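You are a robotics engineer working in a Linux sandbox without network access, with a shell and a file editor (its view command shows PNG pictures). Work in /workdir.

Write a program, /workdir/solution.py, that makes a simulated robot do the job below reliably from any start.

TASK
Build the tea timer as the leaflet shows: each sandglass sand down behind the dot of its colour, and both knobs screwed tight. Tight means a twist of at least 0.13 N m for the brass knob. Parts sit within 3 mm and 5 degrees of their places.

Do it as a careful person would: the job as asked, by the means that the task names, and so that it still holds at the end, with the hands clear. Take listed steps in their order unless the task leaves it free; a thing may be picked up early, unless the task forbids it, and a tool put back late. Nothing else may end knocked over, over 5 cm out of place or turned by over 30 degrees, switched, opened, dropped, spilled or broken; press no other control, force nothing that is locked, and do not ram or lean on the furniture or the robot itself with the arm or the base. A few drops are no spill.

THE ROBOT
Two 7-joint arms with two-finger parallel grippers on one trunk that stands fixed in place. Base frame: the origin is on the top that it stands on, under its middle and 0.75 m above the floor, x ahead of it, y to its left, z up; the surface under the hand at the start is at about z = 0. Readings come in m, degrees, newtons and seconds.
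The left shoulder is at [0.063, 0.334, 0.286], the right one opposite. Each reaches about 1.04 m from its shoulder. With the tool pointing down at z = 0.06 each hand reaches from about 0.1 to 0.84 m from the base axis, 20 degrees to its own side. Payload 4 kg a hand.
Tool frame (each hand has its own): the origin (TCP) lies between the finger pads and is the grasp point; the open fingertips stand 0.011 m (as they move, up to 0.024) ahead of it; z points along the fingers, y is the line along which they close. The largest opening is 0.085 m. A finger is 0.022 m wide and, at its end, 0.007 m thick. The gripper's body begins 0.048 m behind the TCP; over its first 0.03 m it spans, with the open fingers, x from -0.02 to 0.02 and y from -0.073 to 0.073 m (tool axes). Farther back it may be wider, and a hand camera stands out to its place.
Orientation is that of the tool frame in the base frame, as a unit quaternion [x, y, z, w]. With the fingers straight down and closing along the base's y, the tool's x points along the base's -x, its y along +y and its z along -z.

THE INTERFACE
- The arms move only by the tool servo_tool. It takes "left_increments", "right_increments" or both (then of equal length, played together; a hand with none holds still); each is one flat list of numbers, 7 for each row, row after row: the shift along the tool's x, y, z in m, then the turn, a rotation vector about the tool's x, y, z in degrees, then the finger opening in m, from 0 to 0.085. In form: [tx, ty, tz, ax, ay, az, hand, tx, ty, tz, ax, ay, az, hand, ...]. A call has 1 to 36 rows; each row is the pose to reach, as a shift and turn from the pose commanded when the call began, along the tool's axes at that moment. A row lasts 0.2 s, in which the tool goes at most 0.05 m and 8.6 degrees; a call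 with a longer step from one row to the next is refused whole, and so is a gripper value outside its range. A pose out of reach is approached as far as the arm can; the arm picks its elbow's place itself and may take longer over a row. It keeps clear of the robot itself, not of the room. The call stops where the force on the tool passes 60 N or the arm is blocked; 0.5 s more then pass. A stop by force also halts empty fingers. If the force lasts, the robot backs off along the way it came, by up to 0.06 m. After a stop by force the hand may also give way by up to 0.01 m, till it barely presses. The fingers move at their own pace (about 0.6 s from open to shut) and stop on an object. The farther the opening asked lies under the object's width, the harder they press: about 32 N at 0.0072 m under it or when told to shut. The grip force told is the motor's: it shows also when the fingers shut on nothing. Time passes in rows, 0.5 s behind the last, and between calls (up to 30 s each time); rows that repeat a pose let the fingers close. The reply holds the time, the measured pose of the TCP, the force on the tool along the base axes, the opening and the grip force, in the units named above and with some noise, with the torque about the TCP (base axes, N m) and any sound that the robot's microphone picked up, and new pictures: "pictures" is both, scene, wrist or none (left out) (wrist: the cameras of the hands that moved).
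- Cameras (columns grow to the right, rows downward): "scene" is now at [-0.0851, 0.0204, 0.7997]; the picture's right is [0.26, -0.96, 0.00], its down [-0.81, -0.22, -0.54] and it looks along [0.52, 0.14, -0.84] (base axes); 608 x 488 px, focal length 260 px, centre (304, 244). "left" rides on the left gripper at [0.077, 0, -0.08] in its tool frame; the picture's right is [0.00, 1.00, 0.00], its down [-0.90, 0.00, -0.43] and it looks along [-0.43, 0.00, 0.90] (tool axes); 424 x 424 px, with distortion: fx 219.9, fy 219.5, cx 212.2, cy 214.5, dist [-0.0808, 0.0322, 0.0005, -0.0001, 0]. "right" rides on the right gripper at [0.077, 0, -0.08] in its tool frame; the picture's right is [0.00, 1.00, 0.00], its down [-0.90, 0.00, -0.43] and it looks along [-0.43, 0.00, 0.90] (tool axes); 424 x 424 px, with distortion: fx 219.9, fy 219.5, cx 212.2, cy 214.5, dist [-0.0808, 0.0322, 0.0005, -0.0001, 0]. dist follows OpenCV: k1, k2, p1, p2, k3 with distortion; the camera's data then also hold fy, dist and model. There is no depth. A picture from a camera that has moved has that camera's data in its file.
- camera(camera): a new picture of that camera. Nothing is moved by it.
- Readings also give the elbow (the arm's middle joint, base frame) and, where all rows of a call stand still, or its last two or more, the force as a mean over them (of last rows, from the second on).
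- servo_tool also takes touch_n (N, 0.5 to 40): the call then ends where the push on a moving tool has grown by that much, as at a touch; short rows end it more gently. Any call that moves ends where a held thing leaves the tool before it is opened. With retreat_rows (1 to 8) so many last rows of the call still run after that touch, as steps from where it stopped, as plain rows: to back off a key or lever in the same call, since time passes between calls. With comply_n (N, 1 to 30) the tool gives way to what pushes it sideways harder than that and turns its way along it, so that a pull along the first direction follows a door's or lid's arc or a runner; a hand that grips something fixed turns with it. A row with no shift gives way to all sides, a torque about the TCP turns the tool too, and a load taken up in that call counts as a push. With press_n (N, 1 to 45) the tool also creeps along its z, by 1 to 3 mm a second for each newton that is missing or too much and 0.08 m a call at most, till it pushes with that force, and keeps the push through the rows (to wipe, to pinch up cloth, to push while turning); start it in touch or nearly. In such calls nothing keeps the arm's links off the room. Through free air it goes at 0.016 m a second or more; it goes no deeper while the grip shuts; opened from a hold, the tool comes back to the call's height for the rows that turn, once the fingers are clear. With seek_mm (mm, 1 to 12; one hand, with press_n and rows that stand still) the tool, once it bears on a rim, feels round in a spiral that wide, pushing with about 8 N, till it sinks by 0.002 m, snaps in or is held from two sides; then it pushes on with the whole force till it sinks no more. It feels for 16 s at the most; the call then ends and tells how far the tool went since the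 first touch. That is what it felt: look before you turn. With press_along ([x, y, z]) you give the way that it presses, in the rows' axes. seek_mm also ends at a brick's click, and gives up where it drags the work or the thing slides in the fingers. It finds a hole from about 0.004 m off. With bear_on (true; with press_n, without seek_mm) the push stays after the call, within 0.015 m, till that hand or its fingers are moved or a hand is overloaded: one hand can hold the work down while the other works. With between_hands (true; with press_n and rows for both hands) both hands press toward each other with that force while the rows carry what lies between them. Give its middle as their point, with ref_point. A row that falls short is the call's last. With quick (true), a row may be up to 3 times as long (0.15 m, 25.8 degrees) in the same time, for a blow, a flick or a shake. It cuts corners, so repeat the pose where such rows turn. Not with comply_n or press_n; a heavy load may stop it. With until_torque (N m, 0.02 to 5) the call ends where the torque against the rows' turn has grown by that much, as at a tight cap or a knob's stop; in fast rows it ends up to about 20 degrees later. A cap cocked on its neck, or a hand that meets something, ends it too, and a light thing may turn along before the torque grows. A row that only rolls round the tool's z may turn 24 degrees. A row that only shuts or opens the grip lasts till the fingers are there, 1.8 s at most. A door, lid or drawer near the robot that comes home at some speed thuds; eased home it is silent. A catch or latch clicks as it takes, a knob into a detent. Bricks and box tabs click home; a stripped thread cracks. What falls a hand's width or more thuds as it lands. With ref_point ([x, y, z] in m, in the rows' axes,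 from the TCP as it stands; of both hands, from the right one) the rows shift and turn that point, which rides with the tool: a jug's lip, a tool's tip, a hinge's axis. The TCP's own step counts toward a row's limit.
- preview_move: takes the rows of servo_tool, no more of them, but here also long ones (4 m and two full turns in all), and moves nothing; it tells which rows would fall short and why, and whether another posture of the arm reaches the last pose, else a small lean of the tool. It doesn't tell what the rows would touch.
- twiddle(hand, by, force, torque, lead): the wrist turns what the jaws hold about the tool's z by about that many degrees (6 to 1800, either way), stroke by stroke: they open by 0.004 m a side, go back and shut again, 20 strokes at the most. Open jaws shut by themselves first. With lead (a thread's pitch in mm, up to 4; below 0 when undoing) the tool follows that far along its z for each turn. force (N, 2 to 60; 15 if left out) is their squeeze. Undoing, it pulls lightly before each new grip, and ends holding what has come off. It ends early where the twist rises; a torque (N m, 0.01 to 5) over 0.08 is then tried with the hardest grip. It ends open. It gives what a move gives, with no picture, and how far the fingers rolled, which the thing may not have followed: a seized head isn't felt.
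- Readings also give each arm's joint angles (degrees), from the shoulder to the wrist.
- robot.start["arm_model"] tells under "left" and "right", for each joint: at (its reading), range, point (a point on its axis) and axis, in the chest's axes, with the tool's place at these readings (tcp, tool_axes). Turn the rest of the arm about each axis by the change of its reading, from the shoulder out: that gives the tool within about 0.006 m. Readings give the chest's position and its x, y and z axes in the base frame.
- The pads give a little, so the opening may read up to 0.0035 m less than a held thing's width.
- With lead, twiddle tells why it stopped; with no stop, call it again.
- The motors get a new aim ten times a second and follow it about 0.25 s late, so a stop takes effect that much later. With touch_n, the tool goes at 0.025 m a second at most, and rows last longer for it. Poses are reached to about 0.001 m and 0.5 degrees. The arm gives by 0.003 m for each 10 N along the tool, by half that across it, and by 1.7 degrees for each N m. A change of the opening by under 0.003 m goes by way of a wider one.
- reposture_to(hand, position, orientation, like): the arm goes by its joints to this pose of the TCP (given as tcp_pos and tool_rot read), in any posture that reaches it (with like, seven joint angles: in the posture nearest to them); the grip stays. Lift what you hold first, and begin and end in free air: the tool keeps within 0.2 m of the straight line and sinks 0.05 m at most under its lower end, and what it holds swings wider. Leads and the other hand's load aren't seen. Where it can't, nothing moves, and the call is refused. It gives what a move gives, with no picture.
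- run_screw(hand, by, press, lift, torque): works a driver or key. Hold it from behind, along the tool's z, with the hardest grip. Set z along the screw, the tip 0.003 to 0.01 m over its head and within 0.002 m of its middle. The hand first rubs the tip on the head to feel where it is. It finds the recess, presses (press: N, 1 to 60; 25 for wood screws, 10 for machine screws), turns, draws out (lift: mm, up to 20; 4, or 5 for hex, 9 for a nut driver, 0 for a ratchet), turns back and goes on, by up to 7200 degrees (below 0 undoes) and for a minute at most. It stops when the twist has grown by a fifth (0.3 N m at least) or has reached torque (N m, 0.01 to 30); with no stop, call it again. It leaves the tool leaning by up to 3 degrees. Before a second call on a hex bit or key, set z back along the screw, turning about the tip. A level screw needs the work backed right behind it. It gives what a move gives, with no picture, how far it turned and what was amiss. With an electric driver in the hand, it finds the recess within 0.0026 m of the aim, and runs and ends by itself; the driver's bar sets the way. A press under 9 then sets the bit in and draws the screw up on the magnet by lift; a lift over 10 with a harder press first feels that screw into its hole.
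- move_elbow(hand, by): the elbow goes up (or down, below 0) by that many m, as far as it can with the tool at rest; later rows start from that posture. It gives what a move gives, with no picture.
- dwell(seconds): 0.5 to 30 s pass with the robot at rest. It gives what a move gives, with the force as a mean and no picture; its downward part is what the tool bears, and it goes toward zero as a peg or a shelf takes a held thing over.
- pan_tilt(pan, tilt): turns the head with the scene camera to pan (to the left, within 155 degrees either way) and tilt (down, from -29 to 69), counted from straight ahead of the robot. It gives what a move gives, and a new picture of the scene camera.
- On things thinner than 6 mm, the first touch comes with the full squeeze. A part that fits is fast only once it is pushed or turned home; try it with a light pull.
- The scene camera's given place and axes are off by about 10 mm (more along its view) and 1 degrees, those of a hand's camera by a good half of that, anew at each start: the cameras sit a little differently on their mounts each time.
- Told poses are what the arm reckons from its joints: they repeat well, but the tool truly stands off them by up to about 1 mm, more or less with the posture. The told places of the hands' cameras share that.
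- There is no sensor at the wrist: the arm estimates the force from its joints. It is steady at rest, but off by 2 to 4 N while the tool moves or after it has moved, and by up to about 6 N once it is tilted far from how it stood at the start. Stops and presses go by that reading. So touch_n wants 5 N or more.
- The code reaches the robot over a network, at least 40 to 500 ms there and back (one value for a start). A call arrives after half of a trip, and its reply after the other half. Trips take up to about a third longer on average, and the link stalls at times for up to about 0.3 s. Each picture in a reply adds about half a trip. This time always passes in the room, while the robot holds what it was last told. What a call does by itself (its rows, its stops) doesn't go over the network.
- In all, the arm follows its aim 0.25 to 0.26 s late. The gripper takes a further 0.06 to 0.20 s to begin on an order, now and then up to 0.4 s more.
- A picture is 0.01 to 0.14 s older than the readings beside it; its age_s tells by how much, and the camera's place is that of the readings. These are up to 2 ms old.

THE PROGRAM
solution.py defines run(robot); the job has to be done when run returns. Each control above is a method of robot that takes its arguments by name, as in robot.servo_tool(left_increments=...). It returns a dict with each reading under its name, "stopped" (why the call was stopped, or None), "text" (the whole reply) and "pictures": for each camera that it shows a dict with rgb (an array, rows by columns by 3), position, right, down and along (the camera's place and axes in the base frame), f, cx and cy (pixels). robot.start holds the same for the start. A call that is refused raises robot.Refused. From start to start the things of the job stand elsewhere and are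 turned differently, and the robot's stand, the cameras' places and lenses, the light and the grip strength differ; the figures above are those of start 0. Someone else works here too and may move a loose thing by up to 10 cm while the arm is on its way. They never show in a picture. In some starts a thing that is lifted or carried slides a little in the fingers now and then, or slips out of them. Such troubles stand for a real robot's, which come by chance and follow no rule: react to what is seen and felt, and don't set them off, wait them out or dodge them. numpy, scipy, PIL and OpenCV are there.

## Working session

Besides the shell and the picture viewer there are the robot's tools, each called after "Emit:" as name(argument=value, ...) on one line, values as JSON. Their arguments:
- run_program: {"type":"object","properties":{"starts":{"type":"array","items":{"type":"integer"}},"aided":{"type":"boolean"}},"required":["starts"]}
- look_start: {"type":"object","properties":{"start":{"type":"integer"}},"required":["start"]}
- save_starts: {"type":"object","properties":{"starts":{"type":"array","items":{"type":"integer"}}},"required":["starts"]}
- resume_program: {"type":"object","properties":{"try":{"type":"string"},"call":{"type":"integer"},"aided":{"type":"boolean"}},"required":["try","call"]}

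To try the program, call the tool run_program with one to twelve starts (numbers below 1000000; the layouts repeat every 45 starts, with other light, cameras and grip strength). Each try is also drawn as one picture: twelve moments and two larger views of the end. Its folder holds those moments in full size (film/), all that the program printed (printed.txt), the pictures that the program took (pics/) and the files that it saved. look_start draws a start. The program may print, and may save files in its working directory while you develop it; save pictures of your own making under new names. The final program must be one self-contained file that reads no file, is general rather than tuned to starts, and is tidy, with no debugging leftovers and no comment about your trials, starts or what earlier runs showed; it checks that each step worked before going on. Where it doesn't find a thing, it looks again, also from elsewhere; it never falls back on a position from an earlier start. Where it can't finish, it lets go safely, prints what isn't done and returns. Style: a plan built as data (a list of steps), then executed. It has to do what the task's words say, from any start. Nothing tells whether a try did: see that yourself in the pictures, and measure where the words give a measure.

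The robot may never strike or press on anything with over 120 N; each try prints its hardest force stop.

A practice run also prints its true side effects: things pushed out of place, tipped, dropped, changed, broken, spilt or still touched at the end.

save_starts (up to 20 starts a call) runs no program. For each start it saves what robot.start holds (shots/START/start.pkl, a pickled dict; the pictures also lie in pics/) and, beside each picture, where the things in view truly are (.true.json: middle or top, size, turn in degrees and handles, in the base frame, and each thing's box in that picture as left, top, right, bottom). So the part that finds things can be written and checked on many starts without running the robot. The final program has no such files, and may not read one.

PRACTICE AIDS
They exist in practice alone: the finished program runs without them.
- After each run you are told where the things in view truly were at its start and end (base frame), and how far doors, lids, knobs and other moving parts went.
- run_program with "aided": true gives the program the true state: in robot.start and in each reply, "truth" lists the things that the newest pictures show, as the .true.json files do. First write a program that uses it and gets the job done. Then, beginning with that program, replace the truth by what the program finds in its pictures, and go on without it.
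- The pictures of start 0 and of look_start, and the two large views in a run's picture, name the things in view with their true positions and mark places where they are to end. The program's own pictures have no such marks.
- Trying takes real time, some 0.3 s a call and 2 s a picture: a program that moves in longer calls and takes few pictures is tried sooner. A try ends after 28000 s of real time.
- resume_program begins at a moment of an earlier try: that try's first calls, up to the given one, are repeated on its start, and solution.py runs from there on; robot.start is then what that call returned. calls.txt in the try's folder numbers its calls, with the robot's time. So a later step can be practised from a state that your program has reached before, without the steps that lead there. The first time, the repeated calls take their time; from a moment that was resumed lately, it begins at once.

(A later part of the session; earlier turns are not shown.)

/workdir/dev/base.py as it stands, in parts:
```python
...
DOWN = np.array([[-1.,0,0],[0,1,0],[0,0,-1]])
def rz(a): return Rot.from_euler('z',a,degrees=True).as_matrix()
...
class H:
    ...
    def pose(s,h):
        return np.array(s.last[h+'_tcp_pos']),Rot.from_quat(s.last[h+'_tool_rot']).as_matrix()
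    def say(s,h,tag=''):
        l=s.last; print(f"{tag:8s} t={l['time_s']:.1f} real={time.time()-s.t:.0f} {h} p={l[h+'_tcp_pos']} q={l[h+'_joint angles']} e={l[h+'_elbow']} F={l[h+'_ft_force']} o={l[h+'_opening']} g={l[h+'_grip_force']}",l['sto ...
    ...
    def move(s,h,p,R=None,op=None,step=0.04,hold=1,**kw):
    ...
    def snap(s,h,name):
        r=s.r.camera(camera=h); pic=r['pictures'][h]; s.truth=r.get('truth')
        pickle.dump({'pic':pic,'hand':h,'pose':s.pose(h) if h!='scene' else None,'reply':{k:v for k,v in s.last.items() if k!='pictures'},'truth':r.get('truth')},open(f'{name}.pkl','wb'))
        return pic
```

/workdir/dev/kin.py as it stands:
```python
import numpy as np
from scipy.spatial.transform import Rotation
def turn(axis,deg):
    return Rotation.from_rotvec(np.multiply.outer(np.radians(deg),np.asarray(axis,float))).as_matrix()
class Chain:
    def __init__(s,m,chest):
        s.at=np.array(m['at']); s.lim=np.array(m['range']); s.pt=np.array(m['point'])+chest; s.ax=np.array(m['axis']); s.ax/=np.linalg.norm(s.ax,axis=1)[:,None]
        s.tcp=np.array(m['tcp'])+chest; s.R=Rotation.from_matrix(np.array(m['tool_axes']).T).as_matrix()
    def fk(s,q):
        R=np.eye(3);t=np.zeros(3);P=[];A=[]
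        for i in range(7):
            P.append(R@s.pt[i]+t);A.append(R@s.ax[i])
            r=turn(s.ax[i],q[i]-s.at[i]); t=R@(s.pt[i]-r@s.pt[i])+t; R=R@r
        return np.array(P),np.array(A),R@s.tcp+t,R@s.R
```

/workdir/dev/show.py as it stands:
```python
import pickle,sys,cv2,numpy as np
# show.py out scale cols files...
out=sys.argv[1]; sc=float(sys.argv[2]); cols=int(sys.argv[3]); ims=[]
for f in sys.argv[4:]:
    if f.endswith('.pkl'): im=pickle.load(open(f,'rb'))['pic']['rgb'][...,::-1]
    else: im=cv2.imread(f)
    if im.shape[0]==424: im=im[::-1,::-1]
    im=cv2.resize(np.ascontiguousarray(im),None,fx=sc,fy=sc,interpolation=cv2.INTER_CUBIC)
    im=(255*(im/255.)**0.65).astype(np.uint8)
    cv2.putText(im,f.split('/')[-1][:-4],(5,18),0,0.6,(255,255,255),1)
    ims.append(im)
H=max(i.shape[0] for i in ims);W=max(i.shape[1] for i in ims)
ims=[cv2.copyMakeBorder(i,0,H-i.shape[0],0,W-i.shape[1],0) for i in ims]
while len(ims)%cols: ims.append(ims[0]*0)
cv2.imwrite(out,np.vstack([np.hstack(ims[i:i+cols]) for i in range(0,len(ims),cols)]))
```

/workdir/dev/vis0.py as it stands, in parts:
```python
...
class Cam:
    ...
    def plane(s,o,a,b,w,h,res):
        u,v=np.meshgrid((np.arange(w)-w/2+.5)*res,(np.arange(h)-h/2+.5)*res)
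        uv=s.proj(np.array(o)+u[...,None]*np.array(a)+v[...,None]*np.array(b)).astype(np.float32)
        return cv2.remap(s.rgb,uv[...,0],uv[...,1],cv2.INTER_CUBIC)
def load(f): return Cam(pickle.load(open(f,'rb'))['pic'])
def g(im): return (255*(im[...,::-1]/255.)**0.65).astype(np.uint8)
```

Emit:
run_program(starts=[29], aided=true)

```text
start 29: the program ran to its end; ended at 672 s after 180 calls; force stops 0; side effects: none; picture: runs/008_start29/film.png
truly, at the start (base frame, m): red sandglass middle [0.286, 0.282, 0.057], turned -91.0 degrees; green sandglass middle [0.329, 0.206, 0.057], turned -91.0 degrees; yellow sandglass middle [0.391, 0.275, 0.057], turned -91.0 degrees; turned pillar middle [0.356, -0.2, 0.05], turned -89.0 degrees; turned pillar middle [0.357, -0.285, 0.05], turned -89.0 degrees; walnut top plate middle [0.239, -0.247, 0.022], turned -89.0 degrees; brass knob middle [0.303, -0.201, 0.018], turned -179.0 degrees; brass knob middle [0.3, -0.266, 0.018], turned -143.0 degrees; kettle lid middle [0.506, -0.172, 0.207], turned to 80.0 degrees (shut 0.0, open 80.0); kettle lid button middle [0.502, -0.195, 0.148], slid to -0.0 (shut 0.0, open 0.003); electric kettle middle [0.511, -0.14, 0.074], turned -99.0 degrees; kettle switch middle [0.501, -0.201, 0.016], turned to 0.0 degrees (shut 0.0, open 14.0); stoneware cup middle [0.468, -0.013, 0.035], turned 111.0 degrees; stoneware cup middle [0.469, 0.075, 0.035], turned 44.0 degrees; tea timer leaflet middle [0.682, 0.155, 0.147], turned -90.0 degrees; stoneware cup middle [0.568, -0.013, 0.035], turned -23.0 degrees
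truly, at the end (base frame, m): red sandglass middle [0.295, -0.037, 0.066], turned -82.0 degrees; green sandglass middle [0.297, 0.041, 0.066], turned -82.0 degrees; yellow sandglass middle [0.296, 0.003, 0.066], turned -84.0 degrees; turned pillar middle [0.298, 0.074, 0.066], turned -91.0 degrees; turned pillar middle [0.293, -0.07, 0.066], turned -90.0 degrees; walnut top plate middle [0.296, 0.002, 0.114], turned -92.0 degrees; brass knob middle [0.298, 0.074, 0.129], turned -168.0 degrees; brass knob middle [0.293, -0.07, 0.129], turned -133.0 degrees; kettle lid middle [0.506, -0.172, 0.207], turned to 80.0 degrees (shut 0.0, open 80.0); slate timer foot middle [0.295, 0.002, 0.065], turned -92.0 degrees; kettle lid button middle [0.502, -0.195, 0.148], slid to -0.0 (shut 0.0, open 0.003); sandglass board middle [0.334, 0.241, 0.008], turned -91.0 degrees; stoneware cup middle [0.468, -0.013, 0.035], turned 111.0 degrees; mobile phone middle [0.313, 0.379, 0.005], turned -84.0 degrees; electric kettle middle [0.511, -0.14, 0.074], turned -99.0 degrees; pillar board middle [0.291, -0.246, 0.012], turned -89.0 degrees
truly, parts that move: kettle lid turns from 0 (shut) to 80 (open) degrees: 80 at the start, 80 to 80 on the way, 80 at the end; kettle lid button slides from 0 (shut) to 3 (open) mm: -0 at the start, -0 to -0 on the way, -0 at the end; kettle switch turns from 0 (shut) to 14 (open) degrees: 0 at the start, 0 to 0 on the way, 0 at the end; earbud case lid turns from 0 (shut) to 100 (open) degrees: -0 at the start, -0 to -0 on the way, -0 at the end; top desk drawer slides from 0 (shut) to 360 (open) mm: 0 at the start, 0 to 0 on the way, 0 at the end
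 0.133], -134.0, 0), ('slate timer foot', [0.297, 0.003, 0.065], -91.0, 0)]
twiddle  t=607.1 real=1193 right p=[0.2938, -0.0686, 0.1509] q=[102.9, 40.3, 83.4, 119.5, -45.3, 63.0, -175.2] e=[0.009, -0.0582, 0.6031] F=[1.9, -2.1, 1.2] o=0.0405 g=0.0 
   TXT ['fingers rolled: 720.0', 'strokes: 5']
   TRUTH [('red sandglass', [0.296, -0.036, 0.066], -81.0, 0), ('green sandglass', [0.297, 0.042, 0.066], -82.0, 0), ('yellow sandglass', [0.297, 0.003, 0.066], -83.0, 0), ('turned pillar', [0.298, 0.075, 0.066], -90.0, 0), ('turned pillar', [0.295, -0.069, 0.066], -89.0, 0), ('walnut top plate', [0.297, 0.003, 0.114], -91.0, 0), ('brass knob', [0.298, 0.075, 0.129], -167.0, 0), ('brass knob', [0.295, -0.069, 0.131], -133.0, 0), ('slate timer foot', [0.296, 0.003, 0.065], -91.0, 0)]
twiddle  t=667.4 real=1335 right p=[0.2932, -0.0695, 0.1481] q=[102.3, 39.8, 82.3, 119.7, -45.0, 62.2, -175.6] e=[0.012, -0.0601, 0.6047] F=[2.1, -0.8, -1.0] o=0.0405 g=0.0 
   TXT ['fingers rolled: 720.0', 'strokes: 5']
   TRUTH [('red sandglass', [0.295, -0.037, 0.066], -82.0, 0), ('green sandglass', [0.297, 0.041, 0.066], -82.0, 0), ('yellow sandglass', [0.296, 0.003, 0.066], -84.0, 0), ('turned pillar', [0.298, 0.074, 0.066], -91.0, 0), ('turned pillar', [0.293, -0.07, 0.066], -90.0, 0), ('walnut top plate', [0.296, 0.002, 0.114], -92.0, 0), ('brass knob', [0.298, 0.074, 0.129], -168.0, 0), ('brass knob', [0.293, -0.07, 0.129], -133.0, 0), ('slate timer foot', [0.295, 0.002, 0.065], -92.0, 0)]
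move     t=669.0 real=1338 right p=[0.2932, -0.0695, 0.1481] q=[102.3, 39.8, 82.3, 119.7, -45.0, 62.2, -175.6] e=[0.012, -0.0601, 0.6047] F=[1.1, -0.8, -0.2] o=0.0405 g=0.0 
move     t=670.4 real=1340 right p=[0.2932, -0.0696, 0.2481] q=[109.6, 41.5, 102.6, 109.3, -40.1, 82.9, -175.4] e=[-0.023, -0.0592, 0.5969] F=[0.8, -2.3, -2.7] o=0.0405 g=0.0 
   TRUTH [('red sandglass', [0.295, -0.037, 0.066], -82.0, 0), ('green sandglass', [0.297, 0.041, 0.066], -82.0, 0), ('yellow sandglass', [0.296, 0.003, 0.066], -84.0, 0), ('turned pillar', [0.298, 0.074, 0.066], -91.0, 0), ('turned pillar', [0.293, -0.07, 0.066], -90.0, 0), ('walnut top plate', [0.296, 0.002, 0.114], -92.0, 0), ('brass knob', [0.298, 0.074, 0.129], -168.0, 0), ('brass knob', [0.293, -0.07, 0.129], -133.0, 0), ('slate timer foot', [0.295, 0.002, 0.065], -92.0, 0)]
move     t=672.1 real=1342 right p=[0.2936, -0.0715, 0.2474] q=[93.9, 71.5, 129.7, 109.4, -55.6, 117.2, -175.1] e=[0.048, 0.0712, 0.4151] F=[0.9, -1.1, 1.2] o=0.0405 g=0.0
```

```bash
cd /workdir; R=runs/008_start29; python3 - <<'E'
import re,ast
prev={}
for l in open('/workdir/runs/008_start29/printed.txt'):
    l=l.rstrip()
    if 'TRUTH' in l:
        T=ast.literal_eval(l.split('TRUTH')[1].strip()); cur=set(map(str,T)); 
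        ch=[f"{t[0][:7]}{[round(x*1000) for x in t[1]]}{t[2]:.0f}/{t[3]}" for t in T if str(t) not in prev]; prev=cur
        if ch and len(ch)<5: print('   T',' '.join(ch))
        elif ch: print('   T*',' '.join(c for c in ch if c[:5] in('brass','slate')))
    elif 'TXT' in l:
        if len(l)>12: print(l[:260])
    elif l.startswith(('press','twiddle')) or 'stopped' in l or 'REF' in l:
        print(re.sub(r' q=.*?F=',' F=',l)[:230])
E
```

```text
move     t=42.5 real=49 left p=[0.2951, 0.0396, 0.1114] F=[-0.2, 0.6, -1.3] o=0.0239 g=24.7 stopped in row 10 (left hand): the force on the tool changed by as much as was asked; the commanded pose now lies on the row's line, as fa
   TXT ["left joints allow a turn about the tool's z of: [200.0, -280.0]", "stopped in row 10 (left hand): the force on the tool changed by as much as was asked; the commanded pose now lies on the row's line, as far along as the tool got"]
   T* brass k[303, -201, 18]-179/0 brass k[300, -266, 18]-143/0 slate t[295, 0, 65]-90/0
press    t=59.9 real=76 left p=[0.2956, 0.0392, 0.11] F=[-3.6, 0.3, 7.1] o=0.0236 g=24.0
   TXT ["left joints allow a turn about the tool's z of: [200.0, -280.0]", 'the left tool went since the first touch: [0.0003, 0.0, -0.0014]']
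   T green s[296, 40, 66]-80/0
   T green s[297, 40, 66]-81/1
   T green s[295, 40, 66]-81/0
move     t=84.5 real=114 left p=[0.2957, 0.0006, 0.1124] F=[0.9, 0.0, -0.3] o=0.0239 g=20.2 stopped in row 9 (left hand): the force on the tool changed by as much as was asked; the commanded pose now lies on the row's line, as far
   TXT ["left joints allow a turn about the tool's z of: [200.0, -270.0]", "stopped in row 9 (left hand): the force on the tool changed by as much as was asked; the commanded pose now lies on the row's line, as far along as the tool got"]
   T yellow [296, 0, 66]-91/1
press    t=101.8 real=151 left p=[0.2961, 0.0003, 0.1103] F=[1.2, 1.1, 5.1] o=0.0236 g=20.3
   TXT ["left joints allow a turn about the tool's z of: [200.0, -270.0]", 'the left tool went since the first touch: [0.0003, -0.0003, -0.002]']
   T yellow [296, 1, 66]-82/1
   T yellow [296, 1, 66]-82/0
move     t=120.7 real=186 left p=[0.2959, -0.0399, 0.1123] F=[2.0, 1.5, 1.0] o=0.0239 g=19.9 stopped in row 9 (left hand): the force on the tool changed by as much as was asked; the commanded pose now lies on the row's line, as fa
   TXT ["left joints allow a turn about the tool's z of: [200.0, -270.0]", "stopped in row 9 (left hand): the force on the tool changed by as much as was asked; the commanded pose now lies on the row's line, as far along as the tool got"]
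   T red san[296, -40, 66]-91/1
press    t=138.0 real=224 left p=[0.2962, -0.0408, 0.11] F=[-1.6, 0.2, 9.0] o=0.0236 g=19.8
   TXT ["left joints allow a turn about the tool's z of: [200.0, -270.0]", 'the left tool went since the first touch: [0.0006, -0.0008, -0.0021]']
   T red san[296, -40, 66]-80/1
   T red san[296, -40, 66]-80/0
   TXT ["right joints allow a turn about the tool's z of: [260.0, -200.0]"]
move     t=182.1 real=293 right p=[0.2957, 0.0725, 0.1062] F=[2.5, -2.3, 1.9] o=0.0196 g=22.5 stopped in row 21 (right hand): the force on the tool changed by as much as was asked; the commanded pose now lies on the row's line, as
   TXT ["right joints allow a turn about the tool's z of: [260.0, -200.0]", "stopped in row 21 (right hand): the force on the tool changed by as much as was asked; the commanded pose now lies on the row's line, as far along as the tool got"]
   T turned [295, 72, 66]-89/0 walnut [238, -247, 22]-89/0
   TXT ["right joints allow a turn about the tool's z of: [220.0, -210.0]"]
move     t=206.2 real=334 right p=[0.2952, -0.0718, 0.1057] F=[1.2, -1.6, -0.6] o=0.0196 g=23.2 stopped in row 22 (right hand): the force on the tool changed by as much as was asked; the commanded pose now lies on the row's line, 
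   TXT ["right joints allow a turn about the tool's z of: [290.0, -200.0]", "stopped in row 22 (right hand): the force on the tool changed by as much as was asked; the commanded pose now lies on the row's line, as far along as the tool got"]
   T turned [295, -72, 67]-89/0 brass k[299, -266, 18]-143/0
   T turned [295, -72, 66]-89/0
   T walnut [240, -247, 184]-89/0
   T walnut [296, -1, 140]-90/0
move     t=233.7 real=377 left p=[0.2952, -0.0005, 0.1399] F=[-0.2, -1.0, 0.2] o=0.0401 g=24.5 stopped in row 9 (left hand): the force on the tool changed by as much as was asked; the commanded pose now lies on the row's line, as 
   TXT ["left joints allow a turn about the tool's z of: [200.0, -270.0]", "stopped in row 9 (left hand): the force on the tool changed by as much as was asked; the commanded pose now lies on the row's line, as far along as the tool got"]
   T walnut [295, -1, 125]-90/0
press    t=251.5 real=426 left p=[0.2978, 0.0025, 0.1286] F=[-2.6, 1.4, 2.8] o=0.0401 g=23.8
   TXT ["left joints allow a turn about the tool's z of: [200.0, -280.0]", 'the left tool went since the first touch: [0.0024, 0.0029, -0.001]']
   T* slate t[297, 3, 65]-91/0
   T green s[297, 42, 66]-81/0 turned [295, -69, 66]-89/0
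move     t=285.0 real=479 right p=[0.2952, 0.0716, 0.1611] F=[2.4, -2.2, -1.3] o=0.0268 g=24.7 stopped in row 7 (right hand): the force on the tool changed by as much as was asked; the commanded pose now lies on the row's line, as
   TXT ["right joints allow a turn about the tool's z of: [260.0, -200.0]", "stopped in row 7 (right hand): the force on the tool changed by as much as was asked; the commanded pose now lies on the row's line, as far along as the tool got"]
   T brass k[295, 71, 140]-179/1
press    t=292.7 real=502 right p=[0.2981, 0.0757, 0.1554] F=[1.8, -0.7, 1.3] o=0.0268 g=24.4 stopped in row 4 (right hand): it sank and bears again, or is held from two sides; the commanded pose is now the measured one
   TXT ["right joints allow a turn about the tool's z of: [260.0, -200.0]", 'the right tool went since the first touch: [0.0028, 0.0039, -0.0058]', 'stopped in row 4 (right hand): it sank and bears again, or is held from two sides; the commanded pose is now th
   T green s[298, 42, 66]-81/0 brass k[298, 75, 135]-179/0
twiddle  t=343.1 real=616 right p=[0.2977, 0.0752, 0.1531] F=[1.7, -1.6, -0.3] o=0.0412 g=0.1
   TXT ['fingers rolled: 720.0', 'strokes: 5']
   T* brass k[298, 75, 133]-177/0
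twiddle  t=402.4 real=752 right p=[0.2979, 0.0759, 0.1512] F=[2.8, -0.7, 0.9] o=0.0412 g=0.1
   TXT ['fingers rolled: 720.0', 'strokes: 5']
   T* brass k[298, 76, 131]-174/0 slate t[297, 4, 65]-91/0
twiddle  t=462.2 real=897 right p=[0.2979, 0.0762, 0.148] F=[2.8, -0.9, -0.1] o=0.0405 g=0.1
   TXT ['fingers rolled: 720.0', 'strokes: 5']
   T red san[298, -35, 66]-81/0 turned [297, -68, 66]-89/0 brass k[298, 76, 129]-167/0
move     t=482.3 real=929 right p=[0.2958, -0.0718, 0.1607] F=[0.6, -0.7, 0.5] o=0.0268 g=25.3 stopped in row 7 (right hand): the force on the tool changed by as much as was asked; the commanded pose now lies on the row's line, as
   TXT ["right joints allow a turn about the tool's z of: [30.0, -360.0]", "stopped in row 7 (right hand): the force on the tool changed by as much as was asked; the commanded pose now lies on the row's line, as far along as the tool got"]
   T brass k[295, -72, 140]-143/0
press    t=488.9 real=947 right p=[0.2974, -0.0683, 0.1555] F=[1.4, -0.8, 1.5] o=0.0268 g=24.5 stopped in row 4 (right hand): it sank and bears again, or is held from two sides; the commanded pose is now the measured one
   TXT ["right joints allow a turn about the tool's z of: [30.0, -360.0]", 'the right tool went since the first touch: [0.0014, 0.0035, -0.0053]', 'stopped in row 4 (right hand): it sank and bears again, or is held from two sides; the commanded pose is now the
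   T red san[297, -36, 66]-81/0 turned [296, -68, 66]-89/0 brass k[296, -68, 135]-141/0
twiddle  t=547.0 real=1073 right p=[0.2952, -0.0683, 0.1526] F=[1.0, -1.1, 0.1] o=0.0405 g=0.1
   TXT ['fingers rolled: 720.0', 'strokes: 5']
   T* brass k[298, 75, 129]-167/0 brass k[296, -69, 133]-134/0 slate t[297, 3, 65]-91/0
twiddle  t=607.1 real=1193 right p=[0.2938, -0.0686, 0.1509] F=[1.9, -2.1, 1.2] o=0.0405 g=0.0
   TXT ['fingers rolled: 720.0', 'strokes: 5']
   T* brass k[295, -69, 131]-133/0 slate t[296, 3, 65]-91/0
twiddle  t=667.4 real=1335 right p=[0.2932, -0.0695, 0.1481] F=[2.1, -0.8, -1.0] o=0.0405 g=0.0
   TXT ['fingers rolled: 720.0', 'strokes: 5']
   T* brass k[298, 74, 129]-168/0 brass k[293, -70, 129]-133/0 slate t[295, 2, 65]-92/0
```

```bash
cd /workdir; R=runs/008_start29; python3 dev/show.py v/a.png 1.25 3 $R/{showglass,showpillar,showknob,overgreen,overp0,overplate,overk0,wovermyellow,woverk0}.pkl
```

```text
(no output)
```

View /workdir/v/a.png

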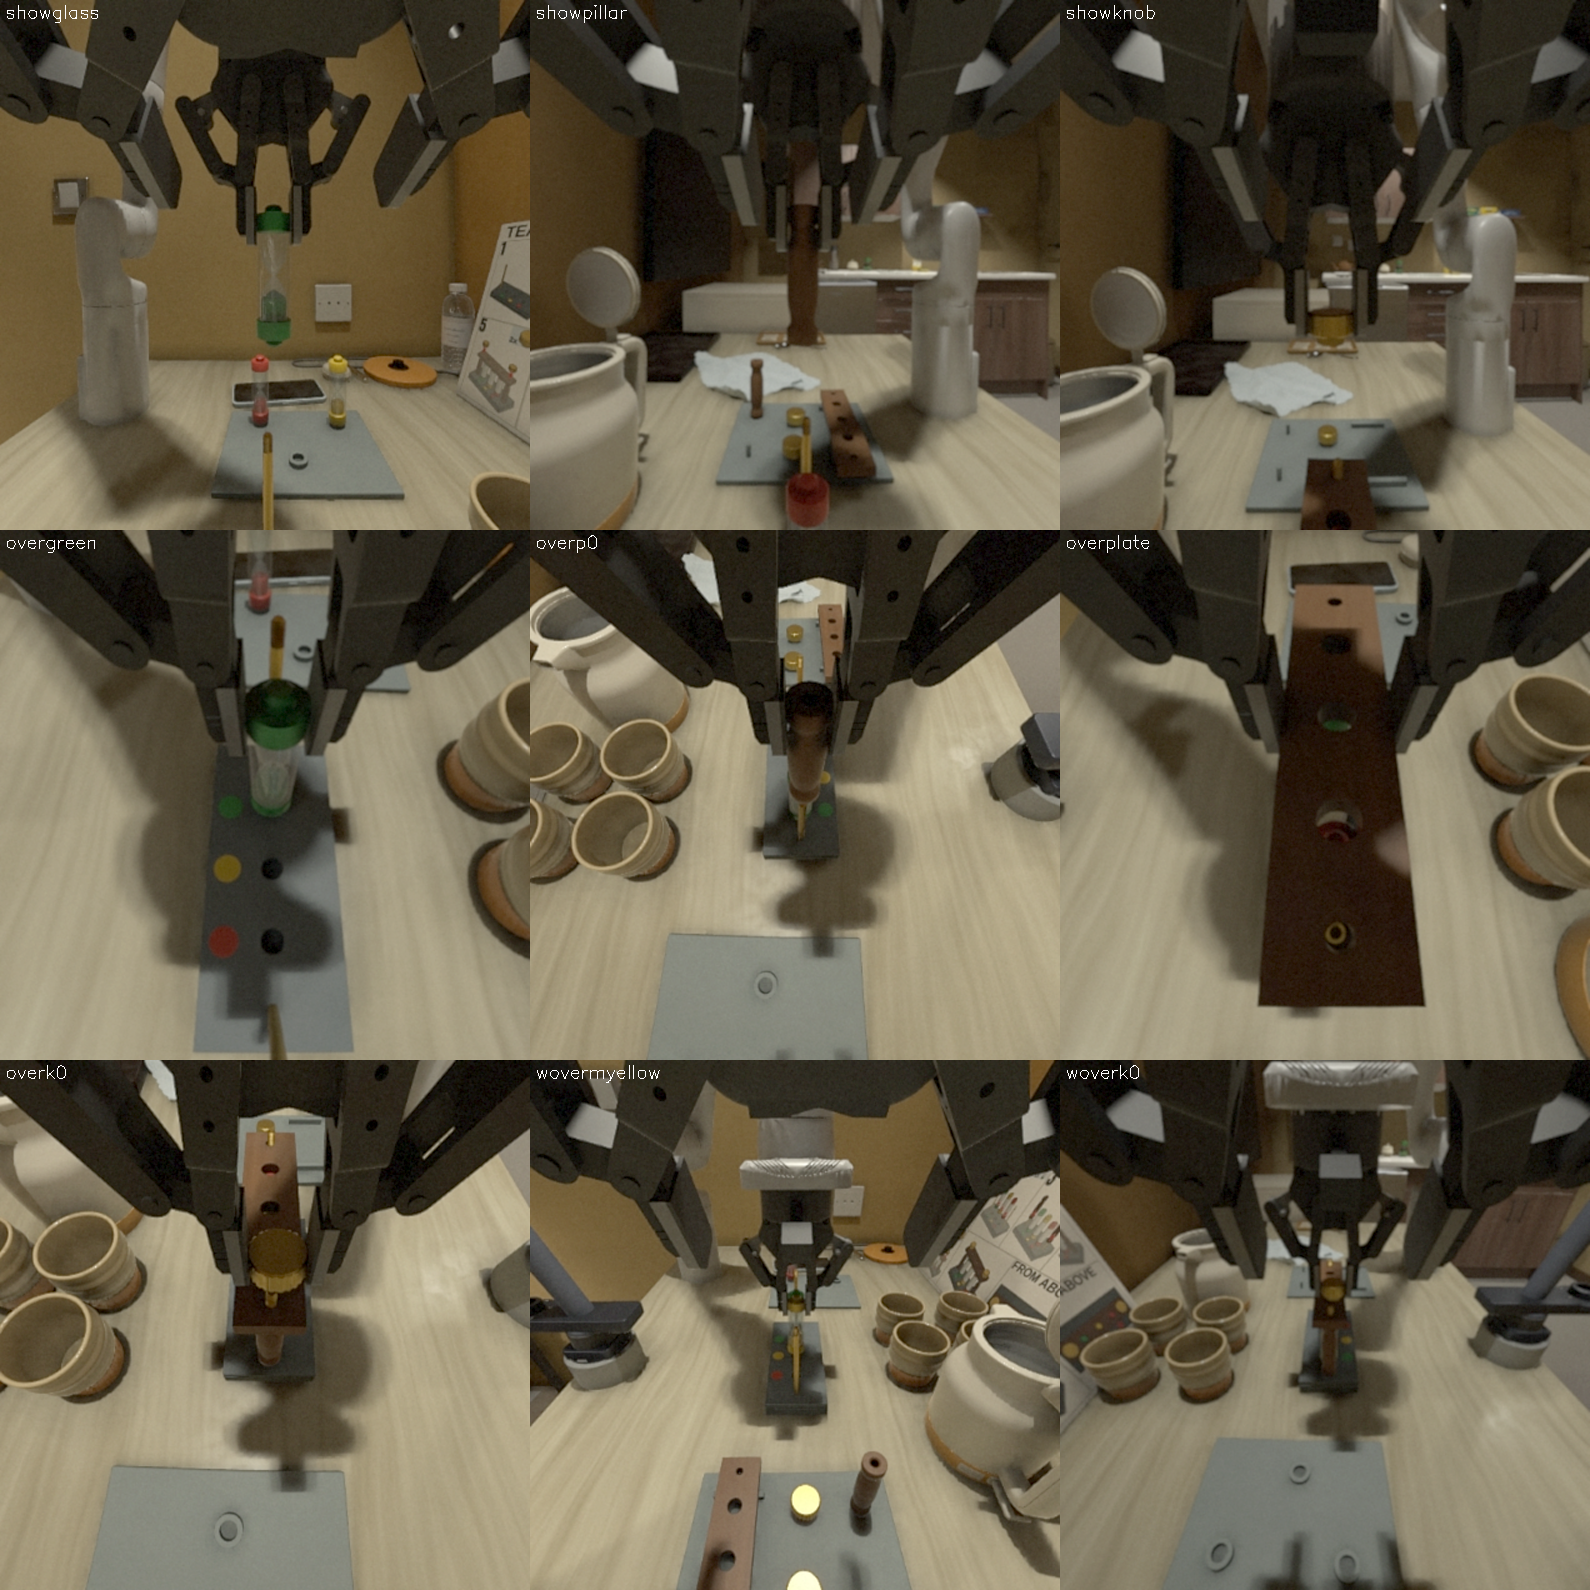

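```bash
cd /workdir
grep -n twiddle runs/008_start29/calls.txt
cat dev/base.py > solution.py; cat >> solution.py <<'E'
def run(robot):
    h=H(robot); h.open['right']=0.04
    def txt(): print('   TXT',[l for l in h.last['text'].split('\n') if not l.startswith(('left_','right_','chest','head','time'))],h.last['right_wrist_torque'],[k for k in h.last if not k.startswith(('left_','right_','chest','head','time'))])
    def truth(hand,name):
        h.snap(hand,name); print('   TRUTH',[(t['name'],t['centre'],t['yaw'],t['tilt']) for t in h.truth if any(k in t['name'] for k in('knob','foot'))])
    def back():
        p=h.pose('right')[0]; h.move('right',p,rz(-45)@DOWN)
    for tq in (0.16,0.16,0.22,0.3,0.45,0.7):
        back()
        h.last=robot.twiddle(hand='right',by=360,force=15,torque=tq,lead=1.0); h.say('right',f'tw {tq}'); txt(); truth('right',f'tw{tq}')
E
```

```text
146:146 343.1 s twiddle
148:148 402.4 s twiddle
150:150 462.2 s twiddle
171:171 547.0 s twiddle
173:173 607.1 s twiddle
175:175 667.4 s twiddle
```

Emit:
resume_program(try="008_start29", call=150, aided=true)

```text
start 29: the program ran to its end; ended at 601 s after 18 calls; force stops 0; side effects: none; picture: runs/009_start29/film.png
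truly, at the start (base frame, m): red sandglass middle [0.286, 0.282, 0.057], turned -91.0 degrees; green sandglass middle [0.329, 0.206, 0.057], turned -91.0 degrees; yellow sandglass middle [0.391, 0.275, 0.057], turned -91.0 degrees; turned pillar middle [0.356, -0.2, 0.05], turned -89.0 degrees; turned pillar middle [0.357, -0.285, 0.05], turned -89.0 degrees; walnut top plate middle [0.239, -0.247, 0.022], turned -89.0 degrees; brass knob middle [0.303, -0.201, 0.018], turned -179.0 degrees; brass knob middle [0.3, -0.266, 0.018], turned -143.0 degrees; kettle lid middle [0.506, -0.172, 0.207], turned to 80.0 degrees (shut 0.0, open 80.0); kettle lid button middle [0.502, -0.195, 0.148], slid to -0.0 (shut 0.0, open 0.003); electric kettle middle [0.511, -0.14, 0.074], turned -99.0 degrees; kettle switch middle [0.501, -0.201, 0.016], turned to 0.0 degrees (shut 0.0, open 14.0); stoneware cup middle [0.468, -0.013, 0.035], turned 111.0 degrees; stoneware cup middle [0.469, 0.075, 0.035], turned 44.0 degrees; tea timer leaflet middle [0.682, 0.155, 0.147], turned -90.0 degrees; stoneware cup middle [0.568, -0.013, 0.035], turned -23.0 degrees
truly, at the end (base frame, m): red sandglass middle [0.298, -0.034, 0.066], turned -81.0 degrees; green sandglass middle [0.299, 0.044, 0.066], turned -82.0 degrees; yellow sandglass middle [0.298, 0.005, 0.066], turned -83.0 degrees; turned pillar middle [0.299, 0.077, 0.066], turned -90.0 degrees; turned pillar middle [0.296, -0.067, 0.066], turned -90.0 degrees; walnut top plate middle [0.298, 0.005, 0.114], turned -91.0 degrees; brass knob middle [0.299, 0.077, 0.129], turned 148.0 degrees; brass knob middle [0.299, -0.266, 0.018], turned -143.0 degrees; slate timer foot middle [0.298, 0.005, 0.065], turned -91.0 degrees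; stoneware cup middle [0.469, 0.075, 0.035], turned 44.0 degrees; sandglass board middle [0.334, 0.241, 0.008], turned -91.0 degrees; stoneware cup middle [0.468, -0.013, 0.035], turned 111.0 degrees; mobile phone middle [0.313, 0.379, 0.005], turned -84.0 degrees; stoneware cup middle [0.577, 0.079, 0.035], turned -90.0 degrees; stoneware cup middle [0.568, -0.013, 0.035], turned -23.0 degrees; electric kettle middle [0.511, -0.14, 0.074], turned -99.0 degrees
truly, parts that move: kettle lid turns from 0 (shut) to 80 (open) degrees: 80 at the start, 80 to 80 on the way, 80 at the end; kettle lid button slides from 0 (shut) to 3 (open) mm: -0 at the start, -0 to -0 on the way, -0 at the end; kettle switch turns from 0 (shut) to 14 (open) degrees: 0 at the start, 0 to 0 on the way, 0 at the end; earbud case lid turns from 0 (shut) to 100 (open) degrees: -0 at the start, -0 to -0 on the way, -0 at the end; top desk drawer slides from 0 (shut) to 360 (open) mm: 0 at the start, 0 to 0 on the way, 0 at the end
.6, 53.5] e=[0.191, -0.152, 0.6439] F=[0.4, -2.7, 0.8] o=0.0405 g=0.1 the twist at the wrist rose to the torque asked for
   TXT ['fingers rolled: 2.0', 'strokes: 2', 'stopped: the twist at the wrist rose to the torque asked for'] [0.35, 0.07, 0.0] ['stopped', 'text', 'fingers rolled', 'strokes', 'truth', 'pictures']
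   TRUTH [('brass knob', [0.297, 0.077, 0.129], 162.0, 0), ('brass knob', [0.299, -0.266, 0.018], -143.0, 0), ('slate timer foot', [0.297, 0.005, 0.065], -90.0, 0)]
move     t=523.9 real=91 right p=[0.2973, 0.0786, 0.1484] q=[51.8, 32.2, -11.9, 94.8, 7.8, 53.7, 68.2] e=[0.2019, -0.1581, 0.6429] F=[0.9, -1.3, 0.9] o=0.0405 g=0.0 
tw 0.3   t=536.7 real=111 right p=[0.297, 0.0789, 0.1484] q=[56.0, 31.6, -5.6, 95.0, 3.5, 53.3, 44.1] e=[0.1881, -0.1509, 0.6439] F=[1.2, -1.4, -0.1] o=0.0405 g=0.1 the twist at the wrist rose to the torque asked for
   TXT ['fingers rolled: 21.0', 'strokes: 2', 'stopped: the twist at the wrist rose to the torque asked for'] [0.16, 0.03, -0.21] ['stopped', 'text', 'fingers rolled', 'strokes', 'truth', 'pictures']
   TRUTH [('brass knob', [0.297, 0.077, 0.129], 153.0, 0), ('brass knob', [0.299, -0.266, 0.018], -143.0, 0), ('slate timer foot', [0.297, 0.005, 0.065], -90.0, 0)]
move     t=538.3 real=113 right p=[0.2966, 0.0791, 0.1486] q=[51.0, 32.6, -13.5, 94.3, 9.0, 54.4, 67.6] e=[0.206, -0.158, 0.641] F=[1.2, -2.9, 1.5] o=0.0405 g=0.0 
tw 0.45  t=563.0 real=152 right p=[0.2972, 0.0778, 0.1487] q=[73.1, 31.8, 20.2, 96.1, -12.8, 54.0, -92.7] e=[0.1298, -0.1181, 0.6419] F=[0.7, -1.8, 1.6] o=0.0405 g=0.1 
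   TXT ['fingers rolled: 360.0', 'strokes: 3'] [0.09, 0.07, -0.01] ['stopped', 'text', 'fingers rolled', 'strokes', 'truth', 'pictures']
   TRUTH [('brass knob', [0.298, 0.077, 0.129], 150.0, 0), ('brass knob', [0.299, -0.266, 0.018], -143.0, 0), ('slate timer foot', [0.297, 0.005, 0.065], -91.0, 0)]
move     t=568.5 real=159 right p=[0.2973, 0.0782, 0.149] q=[42.3, 34.5, -27.3, 94.3, 18.7, 55.8, 58.9] e=[0.239, -0.1759, 0.634] F=[1.0, -2.1, 0.9] o=0.0405 g=0.1 
tw 0.7   t=600.7 real=214 right p=[0.299, 0.0772, 0.1493] q=[69.7, 31.7, 15.2, 95.2, -9.3, 54.5, -96.6] e=[0.1419, -0.1229, 0.6429] F=[1.4, -2.3, 0.0] o=0.0395 g=0.0 
   TXT ['fingers rolled: 360.0', 'strokes: 5'] [0.29, 0.23, 0.01] ['stopped', 'text', 'fingers rolled', 'strokes', 'truth', 'pictures']
   TRUTH [('brass knob', [0.299, 0.077, 0.129], 148.0, 0), ('brass knob', [0.299, -0.266, 0.018], -143.0, 0), ('slate timer foot', [0.298, 0.005, 0.065], -91.0, 0)]
```

```bash
cd /workdir; R=$(ls -d runs/*start29 | tail -1); cut -c1-420 $R/printed.txt | grep -v ^move
```

```text
tw 0.16  t=493.1 real=45 right p=[0.2973, 0.0757, 0.1484] q=[71.2, 31.6, 17.2, 96.0, -10.5, 54.1, -17.6] e=[0.1369, -0.122, 0.643] F=[1.8, -2.1, 0.5] o=0.0405 g=0.0 the twist at the wrist rose to the torque asked for
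   TXT ['fingers rolled: 27.0', 'strokes: 2', 'stopped: the twist at the wrist rose to the torque asked for'] [0.26, 0.41, 0.05] ['stopped', 'text', 'fingers rolled', 'strokes', 'truth', 'pictures']
   TRUTH [('brass knob', [0.298, 0.076, 0.129], 166.0, 0), ('brass knob', [0.299, -0.266, 0.018], -143.0, 0), ('slate timer foot', [0.297, 0.004, 0.065], -91.0, 0)]
tw 0.16  t=508.5 real=69 right p=[0.2973, 0.0774, 0.1486] q=[55.0, 31.7, -7.0, 94.9, 4.5, 53.7, 57.2] e=[0.191, -0.1521, 0.644] F=[0.4, -2.7, 0.5] o=0.0405 g=0.1 the twist at the wrist rose to the torque asked for
   TXT ['fingers rolled: 2.0', 'strokes: 2', 'stopped: the twist at the wrist rose to the torque asked for'] [0.32, 0.08, 0.04] ['stopped', 'text', 'fingers rolled', 'strokes', 'truth', 'pictures']
   TRUTH [('brass knob', [0.298, 0.077, 0.129], 165.0, 0), ('brass knob', [0.299, -0.266, 0.018], -143.0, 0), ('slate timer foot', [0.297, 0.005, 0.065], -90.0, 0)]
tw 0.22  t=522.4 real=89 right p=[0.2971, 0.0784, 0.1485] q=[55.1, 31.7, -6.9, 94.9, 4.5, 53.6, 53.5] e=[0.191, -0.152, 0.6439] F=[0.4, -2.7, 0.8] o=0.0405 g=0.1 the twist at the wrist rose to the torque asked for
   TXT ['fingers rolled: 2.0', 'strokes: 2', 'stopped: the twist at the wrist rose to the torque asked for'] [0.35, 0.07, 0.0] ['stopped', 'text', 'fingers rolled', 'strokes', 'truth', 'pictures']
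   TRUTH [('brass knob', [0.297, 0.077, 0.129], 162.0, 0), ('brass knob', [0.299, -0.266, 0.018], -143.0, 0), ('slate timer foot', [0.297, 0.005, 0.065], -90.0, 0)]
tw 0.3   t=536.7 real=111 right p=[0.297, 0.0789, 0.1484] q=[56.0, 31.6, -5.6, 95.0, 3.5, 53.3, 44.1] e=[0.1881, -0.1509, 0.6439] F=[1.2, -1.4, -0.1] o=0.0405 g=0.1 the twist at the wrist rose to the torque asked for
   TXT ['fingers rolled: 21.0', 'strokes: 2', 'stopped: the twist at the wrist rose to the torque asked for'] [0.16, 0.03, -0.21] ['stopped', 'text', 'fingers rolled', 'strokes', 'truth', 'pictures']
   TRUTH [('brass knob', [0.297, 0.077, 0.129], 153.0, 0), ('brass knob', [0.299, -0.266, 0.018], -143.0, 0), ('slate timer foot', [0.297, 0.005, 0.065], -90.0, 0)]
tw 0.45  t=563.0 real=152 right p=[0.2972, 0.0778, 0.1487] q=[73.1, 31.8, 20.2, 96.1, -12.8, 54.0, -92.7] e=[0.1298, -0.1181, 0.6419] F=[0.7, -1.8, 1.6] o=0.0405 g=0.1 
   TXT ['fingers rolled: 360.0', 'strokes: 3'] [0.09, 0.07, -0.01] ['stopped', 'text', 'fingers rolled', 'strokes', 'truth', 'pictures']
   TRUTH [('brass knob', [0.298, 0.077, 0.129], 150.0, 0), ('brass knob', [0.299, -0.266, 0.018], -143.0, 0), ('slate timer foot', [0.297, 0.005, 0.065], -91.0, 0)]
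tw 0.7   t=600.7 real=214 right p=[0.299, 0.0772, 0.1493] q=[69.7, 31.7, 15.2, 95.2, -9.3, 54.5, -96.6] e=[0.1419, -0.1229, 0.6429] F=[1.4, -2.3, 0.0] o=0.0395 g=0.0 
   TXT ['fingers rolled: 360.0', 'strokes: 5'] [0.29, 0.23, 0.01] ['stopped', 'text', 'fingers rolled', 'strokes', 'truth', 'pictures']
   TRUTH [('brass knob', [0.299, 0.077, 0.129], 148.0, 0), ('brass knob', [0.299, -0.266, 0.018], -143.0, 0), ('slate timer foot', [0.298, 0.005, 0.065], -91.0, 0)]
```

```bash
cd /workdir
cat > dev/m2.py <<'E'
from vis0 import *
R='/workdir/runs/008_start29/'
def rect(f,o,a,w,h,res,gam=0.55):
    c=load(f); im=c.plane(o,a,[0,0,-1],w,h,res); im=(255*(im[...,::-1]/255.)**gam).astype(np.uint8)
    st=0.01/res
    for k in range(-20,21):
        x=int(w/2+k*st); y=int(h/2+k*st)
        cv2.line(im,(x,0),(x,8),(255,255,255)); cv2.line(im,(0,y),(8,y),(255,255,255))
    return im
a=rect(R+'showglass.pkl',[0.3,0.1,0.225],[1,0,0],300,700,0.0002)
b=rect(R+'showpillar.pkl',[0.3,-0.06,0.23],[-1,0,0],300,700,0.0002,0.45)
c=rect(R+'showknob.pkl',[0.3,-0.06,0.22],[-1,0,0],300,700,0.0002,0.45)
R='/workdir/runs/007_start0/'
d=rect(R+'grip2.pkl',[0.3,-0.05,0.3],[-1,0,0],400,700,0.0004)
e=rect(R+'grip1.pkl',[0.28,-0.05,0.3],[-1,0,0],450,700,0.0004)
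cv2.imwrite('/workdir/v/a.png',np.hstack([a,b,c,d,e]))
E
cd dev; python3 m2.py
```

```text
(no output)
```

View /workdir/v/a.png

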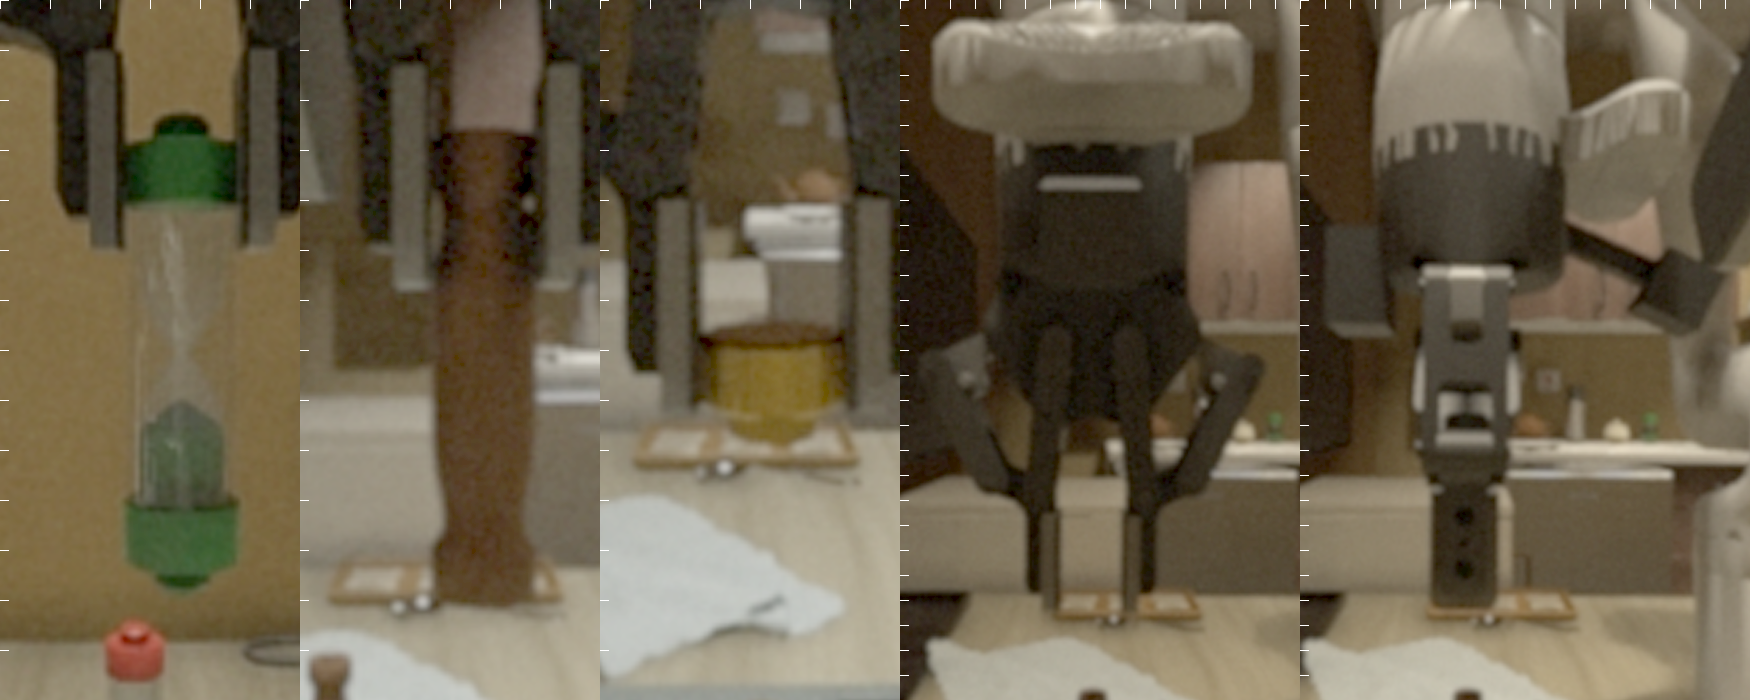

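```bash
cd /workdir
cat > dev/m3.py <<'E'
from kin import *
from vis0 import *
import re
d=pickle.load(open('/workdir/shots/29/start.pkl','rb'))
C={h:Chain(d['arm_model'][h],np.array(d['chest position'])) for h in('left','right')}
def sim(c,q,q1,W):
    _,_,p0,R0=c.fk(q);_,_,p1,R1=c.fk(q1); w=Rot.from_matrix(R1@R0.T).as_rotvec(); q=q.copy()
    for t in np.linspace(0,1,21)[1:]:
        for _ in range(2):
            P,A,p,R=c.fk(q); J=np.r_[np.cross(A,p-P).T,A.T]
            e=np.r_[p0+(p1-p0)*t-p,Rot.from_matrix(Rot.from_rotvec(w*t).as_matrix()@R0@R.T).as_rotvec()]
            q+=np.degrees(W*np.linalg.lstsq(J*W,e,rcond=None)[0])
    return q
last={}
for f in('007_start0','008_start29'):
  n=0
  for l in open(f'/workdir/runs/{f}/printed.txt'):
    m=re.match(r'(\w+)\s+t=.*? (left|right) p=.*?q=(\[.*?\])',l)
    if not m: continue
    q=np.array(eval(m[3]))
    if m[1]=='move' and m[2] in last and np.abs(q-last[m[2]]).max()>20 and n<14:
        n+=1; print(m[2],(q-last[m[2]]).round(0),(sim(C[m[2]],last[m[2]],q,np.ones(7))-q).round(1))
    last[m[2]]=q
R='/workdir/runs/008_start29/'
ims=[load(R+n+'.pkl').plane([0.05,0,0.12],[1,0,0],[0,0,-1],400,400,0.00075) for n in('wovermyellow','woverk0')]
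for im in ims:
    for k in range(-3,4): cv2.line(im,(int(200+k*66.7),0),(int(200+k*66.7),10),(255,255,255))
    cv2.line(im,(0,360),(400,360),(255,255,255))
cv2.imwrite('/workdir/v/a.png',g(np.hstack(ims)))
E
cd dev; python3 m3.py
```

```text
left [  5.  -2.   8.   3.  -3.  -1. -45.] [ 1.7  0.   2.1  0.1 -0.7  0.   0.8]
left [ 10.  -2.  10.   3.  -2.  -0. -49.] [-0.4 -0.  -0.5 -0.   0.2 -0.  -0.2]
left [ 11.  -0.  10.   1.  -3.  -0. -49.] [-0.7 -0.1 -0.8 -0.   0.3 -0.  -0.3]
left [ 10.   2.  10.  -1.  -4.   1. -47.] [-0.7 -0.1 -1.  -0.   0.4 -0.1 -0.4]
left [  7.   5.  11.  -3.  -7.   3. -43.] [ 0.1  0.   0.2  0.  -0.1  0.   0.1]
left [ -7.   4.   5.  27. -36. -34.  43.] [ 1.  -0.   1.   0.  -0.1  0.   0.1]
left [  6.  -4.  -7. -27.  36.  34. -43.] [ 1.1 -0.   1.1  0.   0.  -0.  -0. ]
right [-14.   1. -18.  -0.   5.  -0.  84.] [ 1.6 -0.2  2.   0.1 -0.6 -0.1  0.7]
right [ 13.  -1.  17.   0.  -5.   0. -84.] [-0.6  0.  -0.8 -0.   0.2  0.  -0.2]
right [-18.  -4. -14.   6.   3.  -2.  92.] [ 1.5 -0.1  1.8  0.  -0.4 -0.   0.4]
right [ -0.   3.   0.  23.   3. -25.  -4.] [ 0.6 -0.1  0.7  0.  -0.3 -0.   0.4]
right [  6.   3.  -9.   9.  39. -10. -51.] [ 18.7  -1.9  22.4   0.6 -13.4  -4.   14.9]
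right [-16.  -2.  -4.  -8. -33.   9.  -2.] [ 0.4 -0.1  0.5  0.  -0.2 -0.   0.3]
right [ 14.   2.  11.  -6.  -4.   3. -44.] [ 0.4 -0.   0.4  0.  -0.2 -0.   0.3]
left [  1.  10.  -0.  11.   3. -21.  -4.] [ 0.2 -0.   0.2  0.  -0.1 -0.   0.1]
left [ -4. -18.  -2. -18.  -6.  36.   7.] [ 0.6 -0.   0.6  0.  -0.   0.   0. ]
left [ 12.   6.  -9.  -6.   2.   0. -22.] [ 0.1 -0.   0.1  0.  -0.  -0.   0. ]
left [  4.  11.   3.  12.   7. -23.  -7.] [ 0.2 -0.   0.2  0.  -0.1 -0.   0.1]
left [ -5. -12.  -5. -12.  -8.  24.   8.] [ 0.3 -0.   0.4  0.  -0.1 -0.   0.1]
left [-32.  -7.  13.   5.  -5.   0.  47.] [ 0.2 -0.   0.3  0.  -0.  -0.   0.1]
left [ -4. -16.  -3. -17.  -6.  33.   6.] [ 0.5 -0.   0.5  0.  -0.1 -0.   0.1]
left [ 36.  12. -15.  -9.   8.  -1. -53.] [ 0. -0.  0.  0. -0. -0.  0.]
left [  3.  10.   4.  12.   7. -21.  -6.] [ 0.1 -0.   0.1  0.  -0.1 -0.   0.1]
left [ -4. -11.  -4. -11.  -7.  21.   6.] [ 0.  -0.   0.1  0.  -0.  -0.   0. ]
left [-32. -26.  19.  24. -11.  -1.  54.] [-0.  0. -0. -0. -0.  0.  0.]
left [  1.  12.  -1.  13.   3. -24.  -4.] [-0.1  0.  -0.1 -0.   0.   0.  -0. ]
left [ -3. -21.  -0. -20.  -7.  41.   8.] [ 0.2  0.   0.2  0.   0.  -0.  -0. ]
left [ 36.  32. -21. -30.  14.   2. -59.] [-0.3  0.1 -0.4 -0.   0.2  0.  -0.2]
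```

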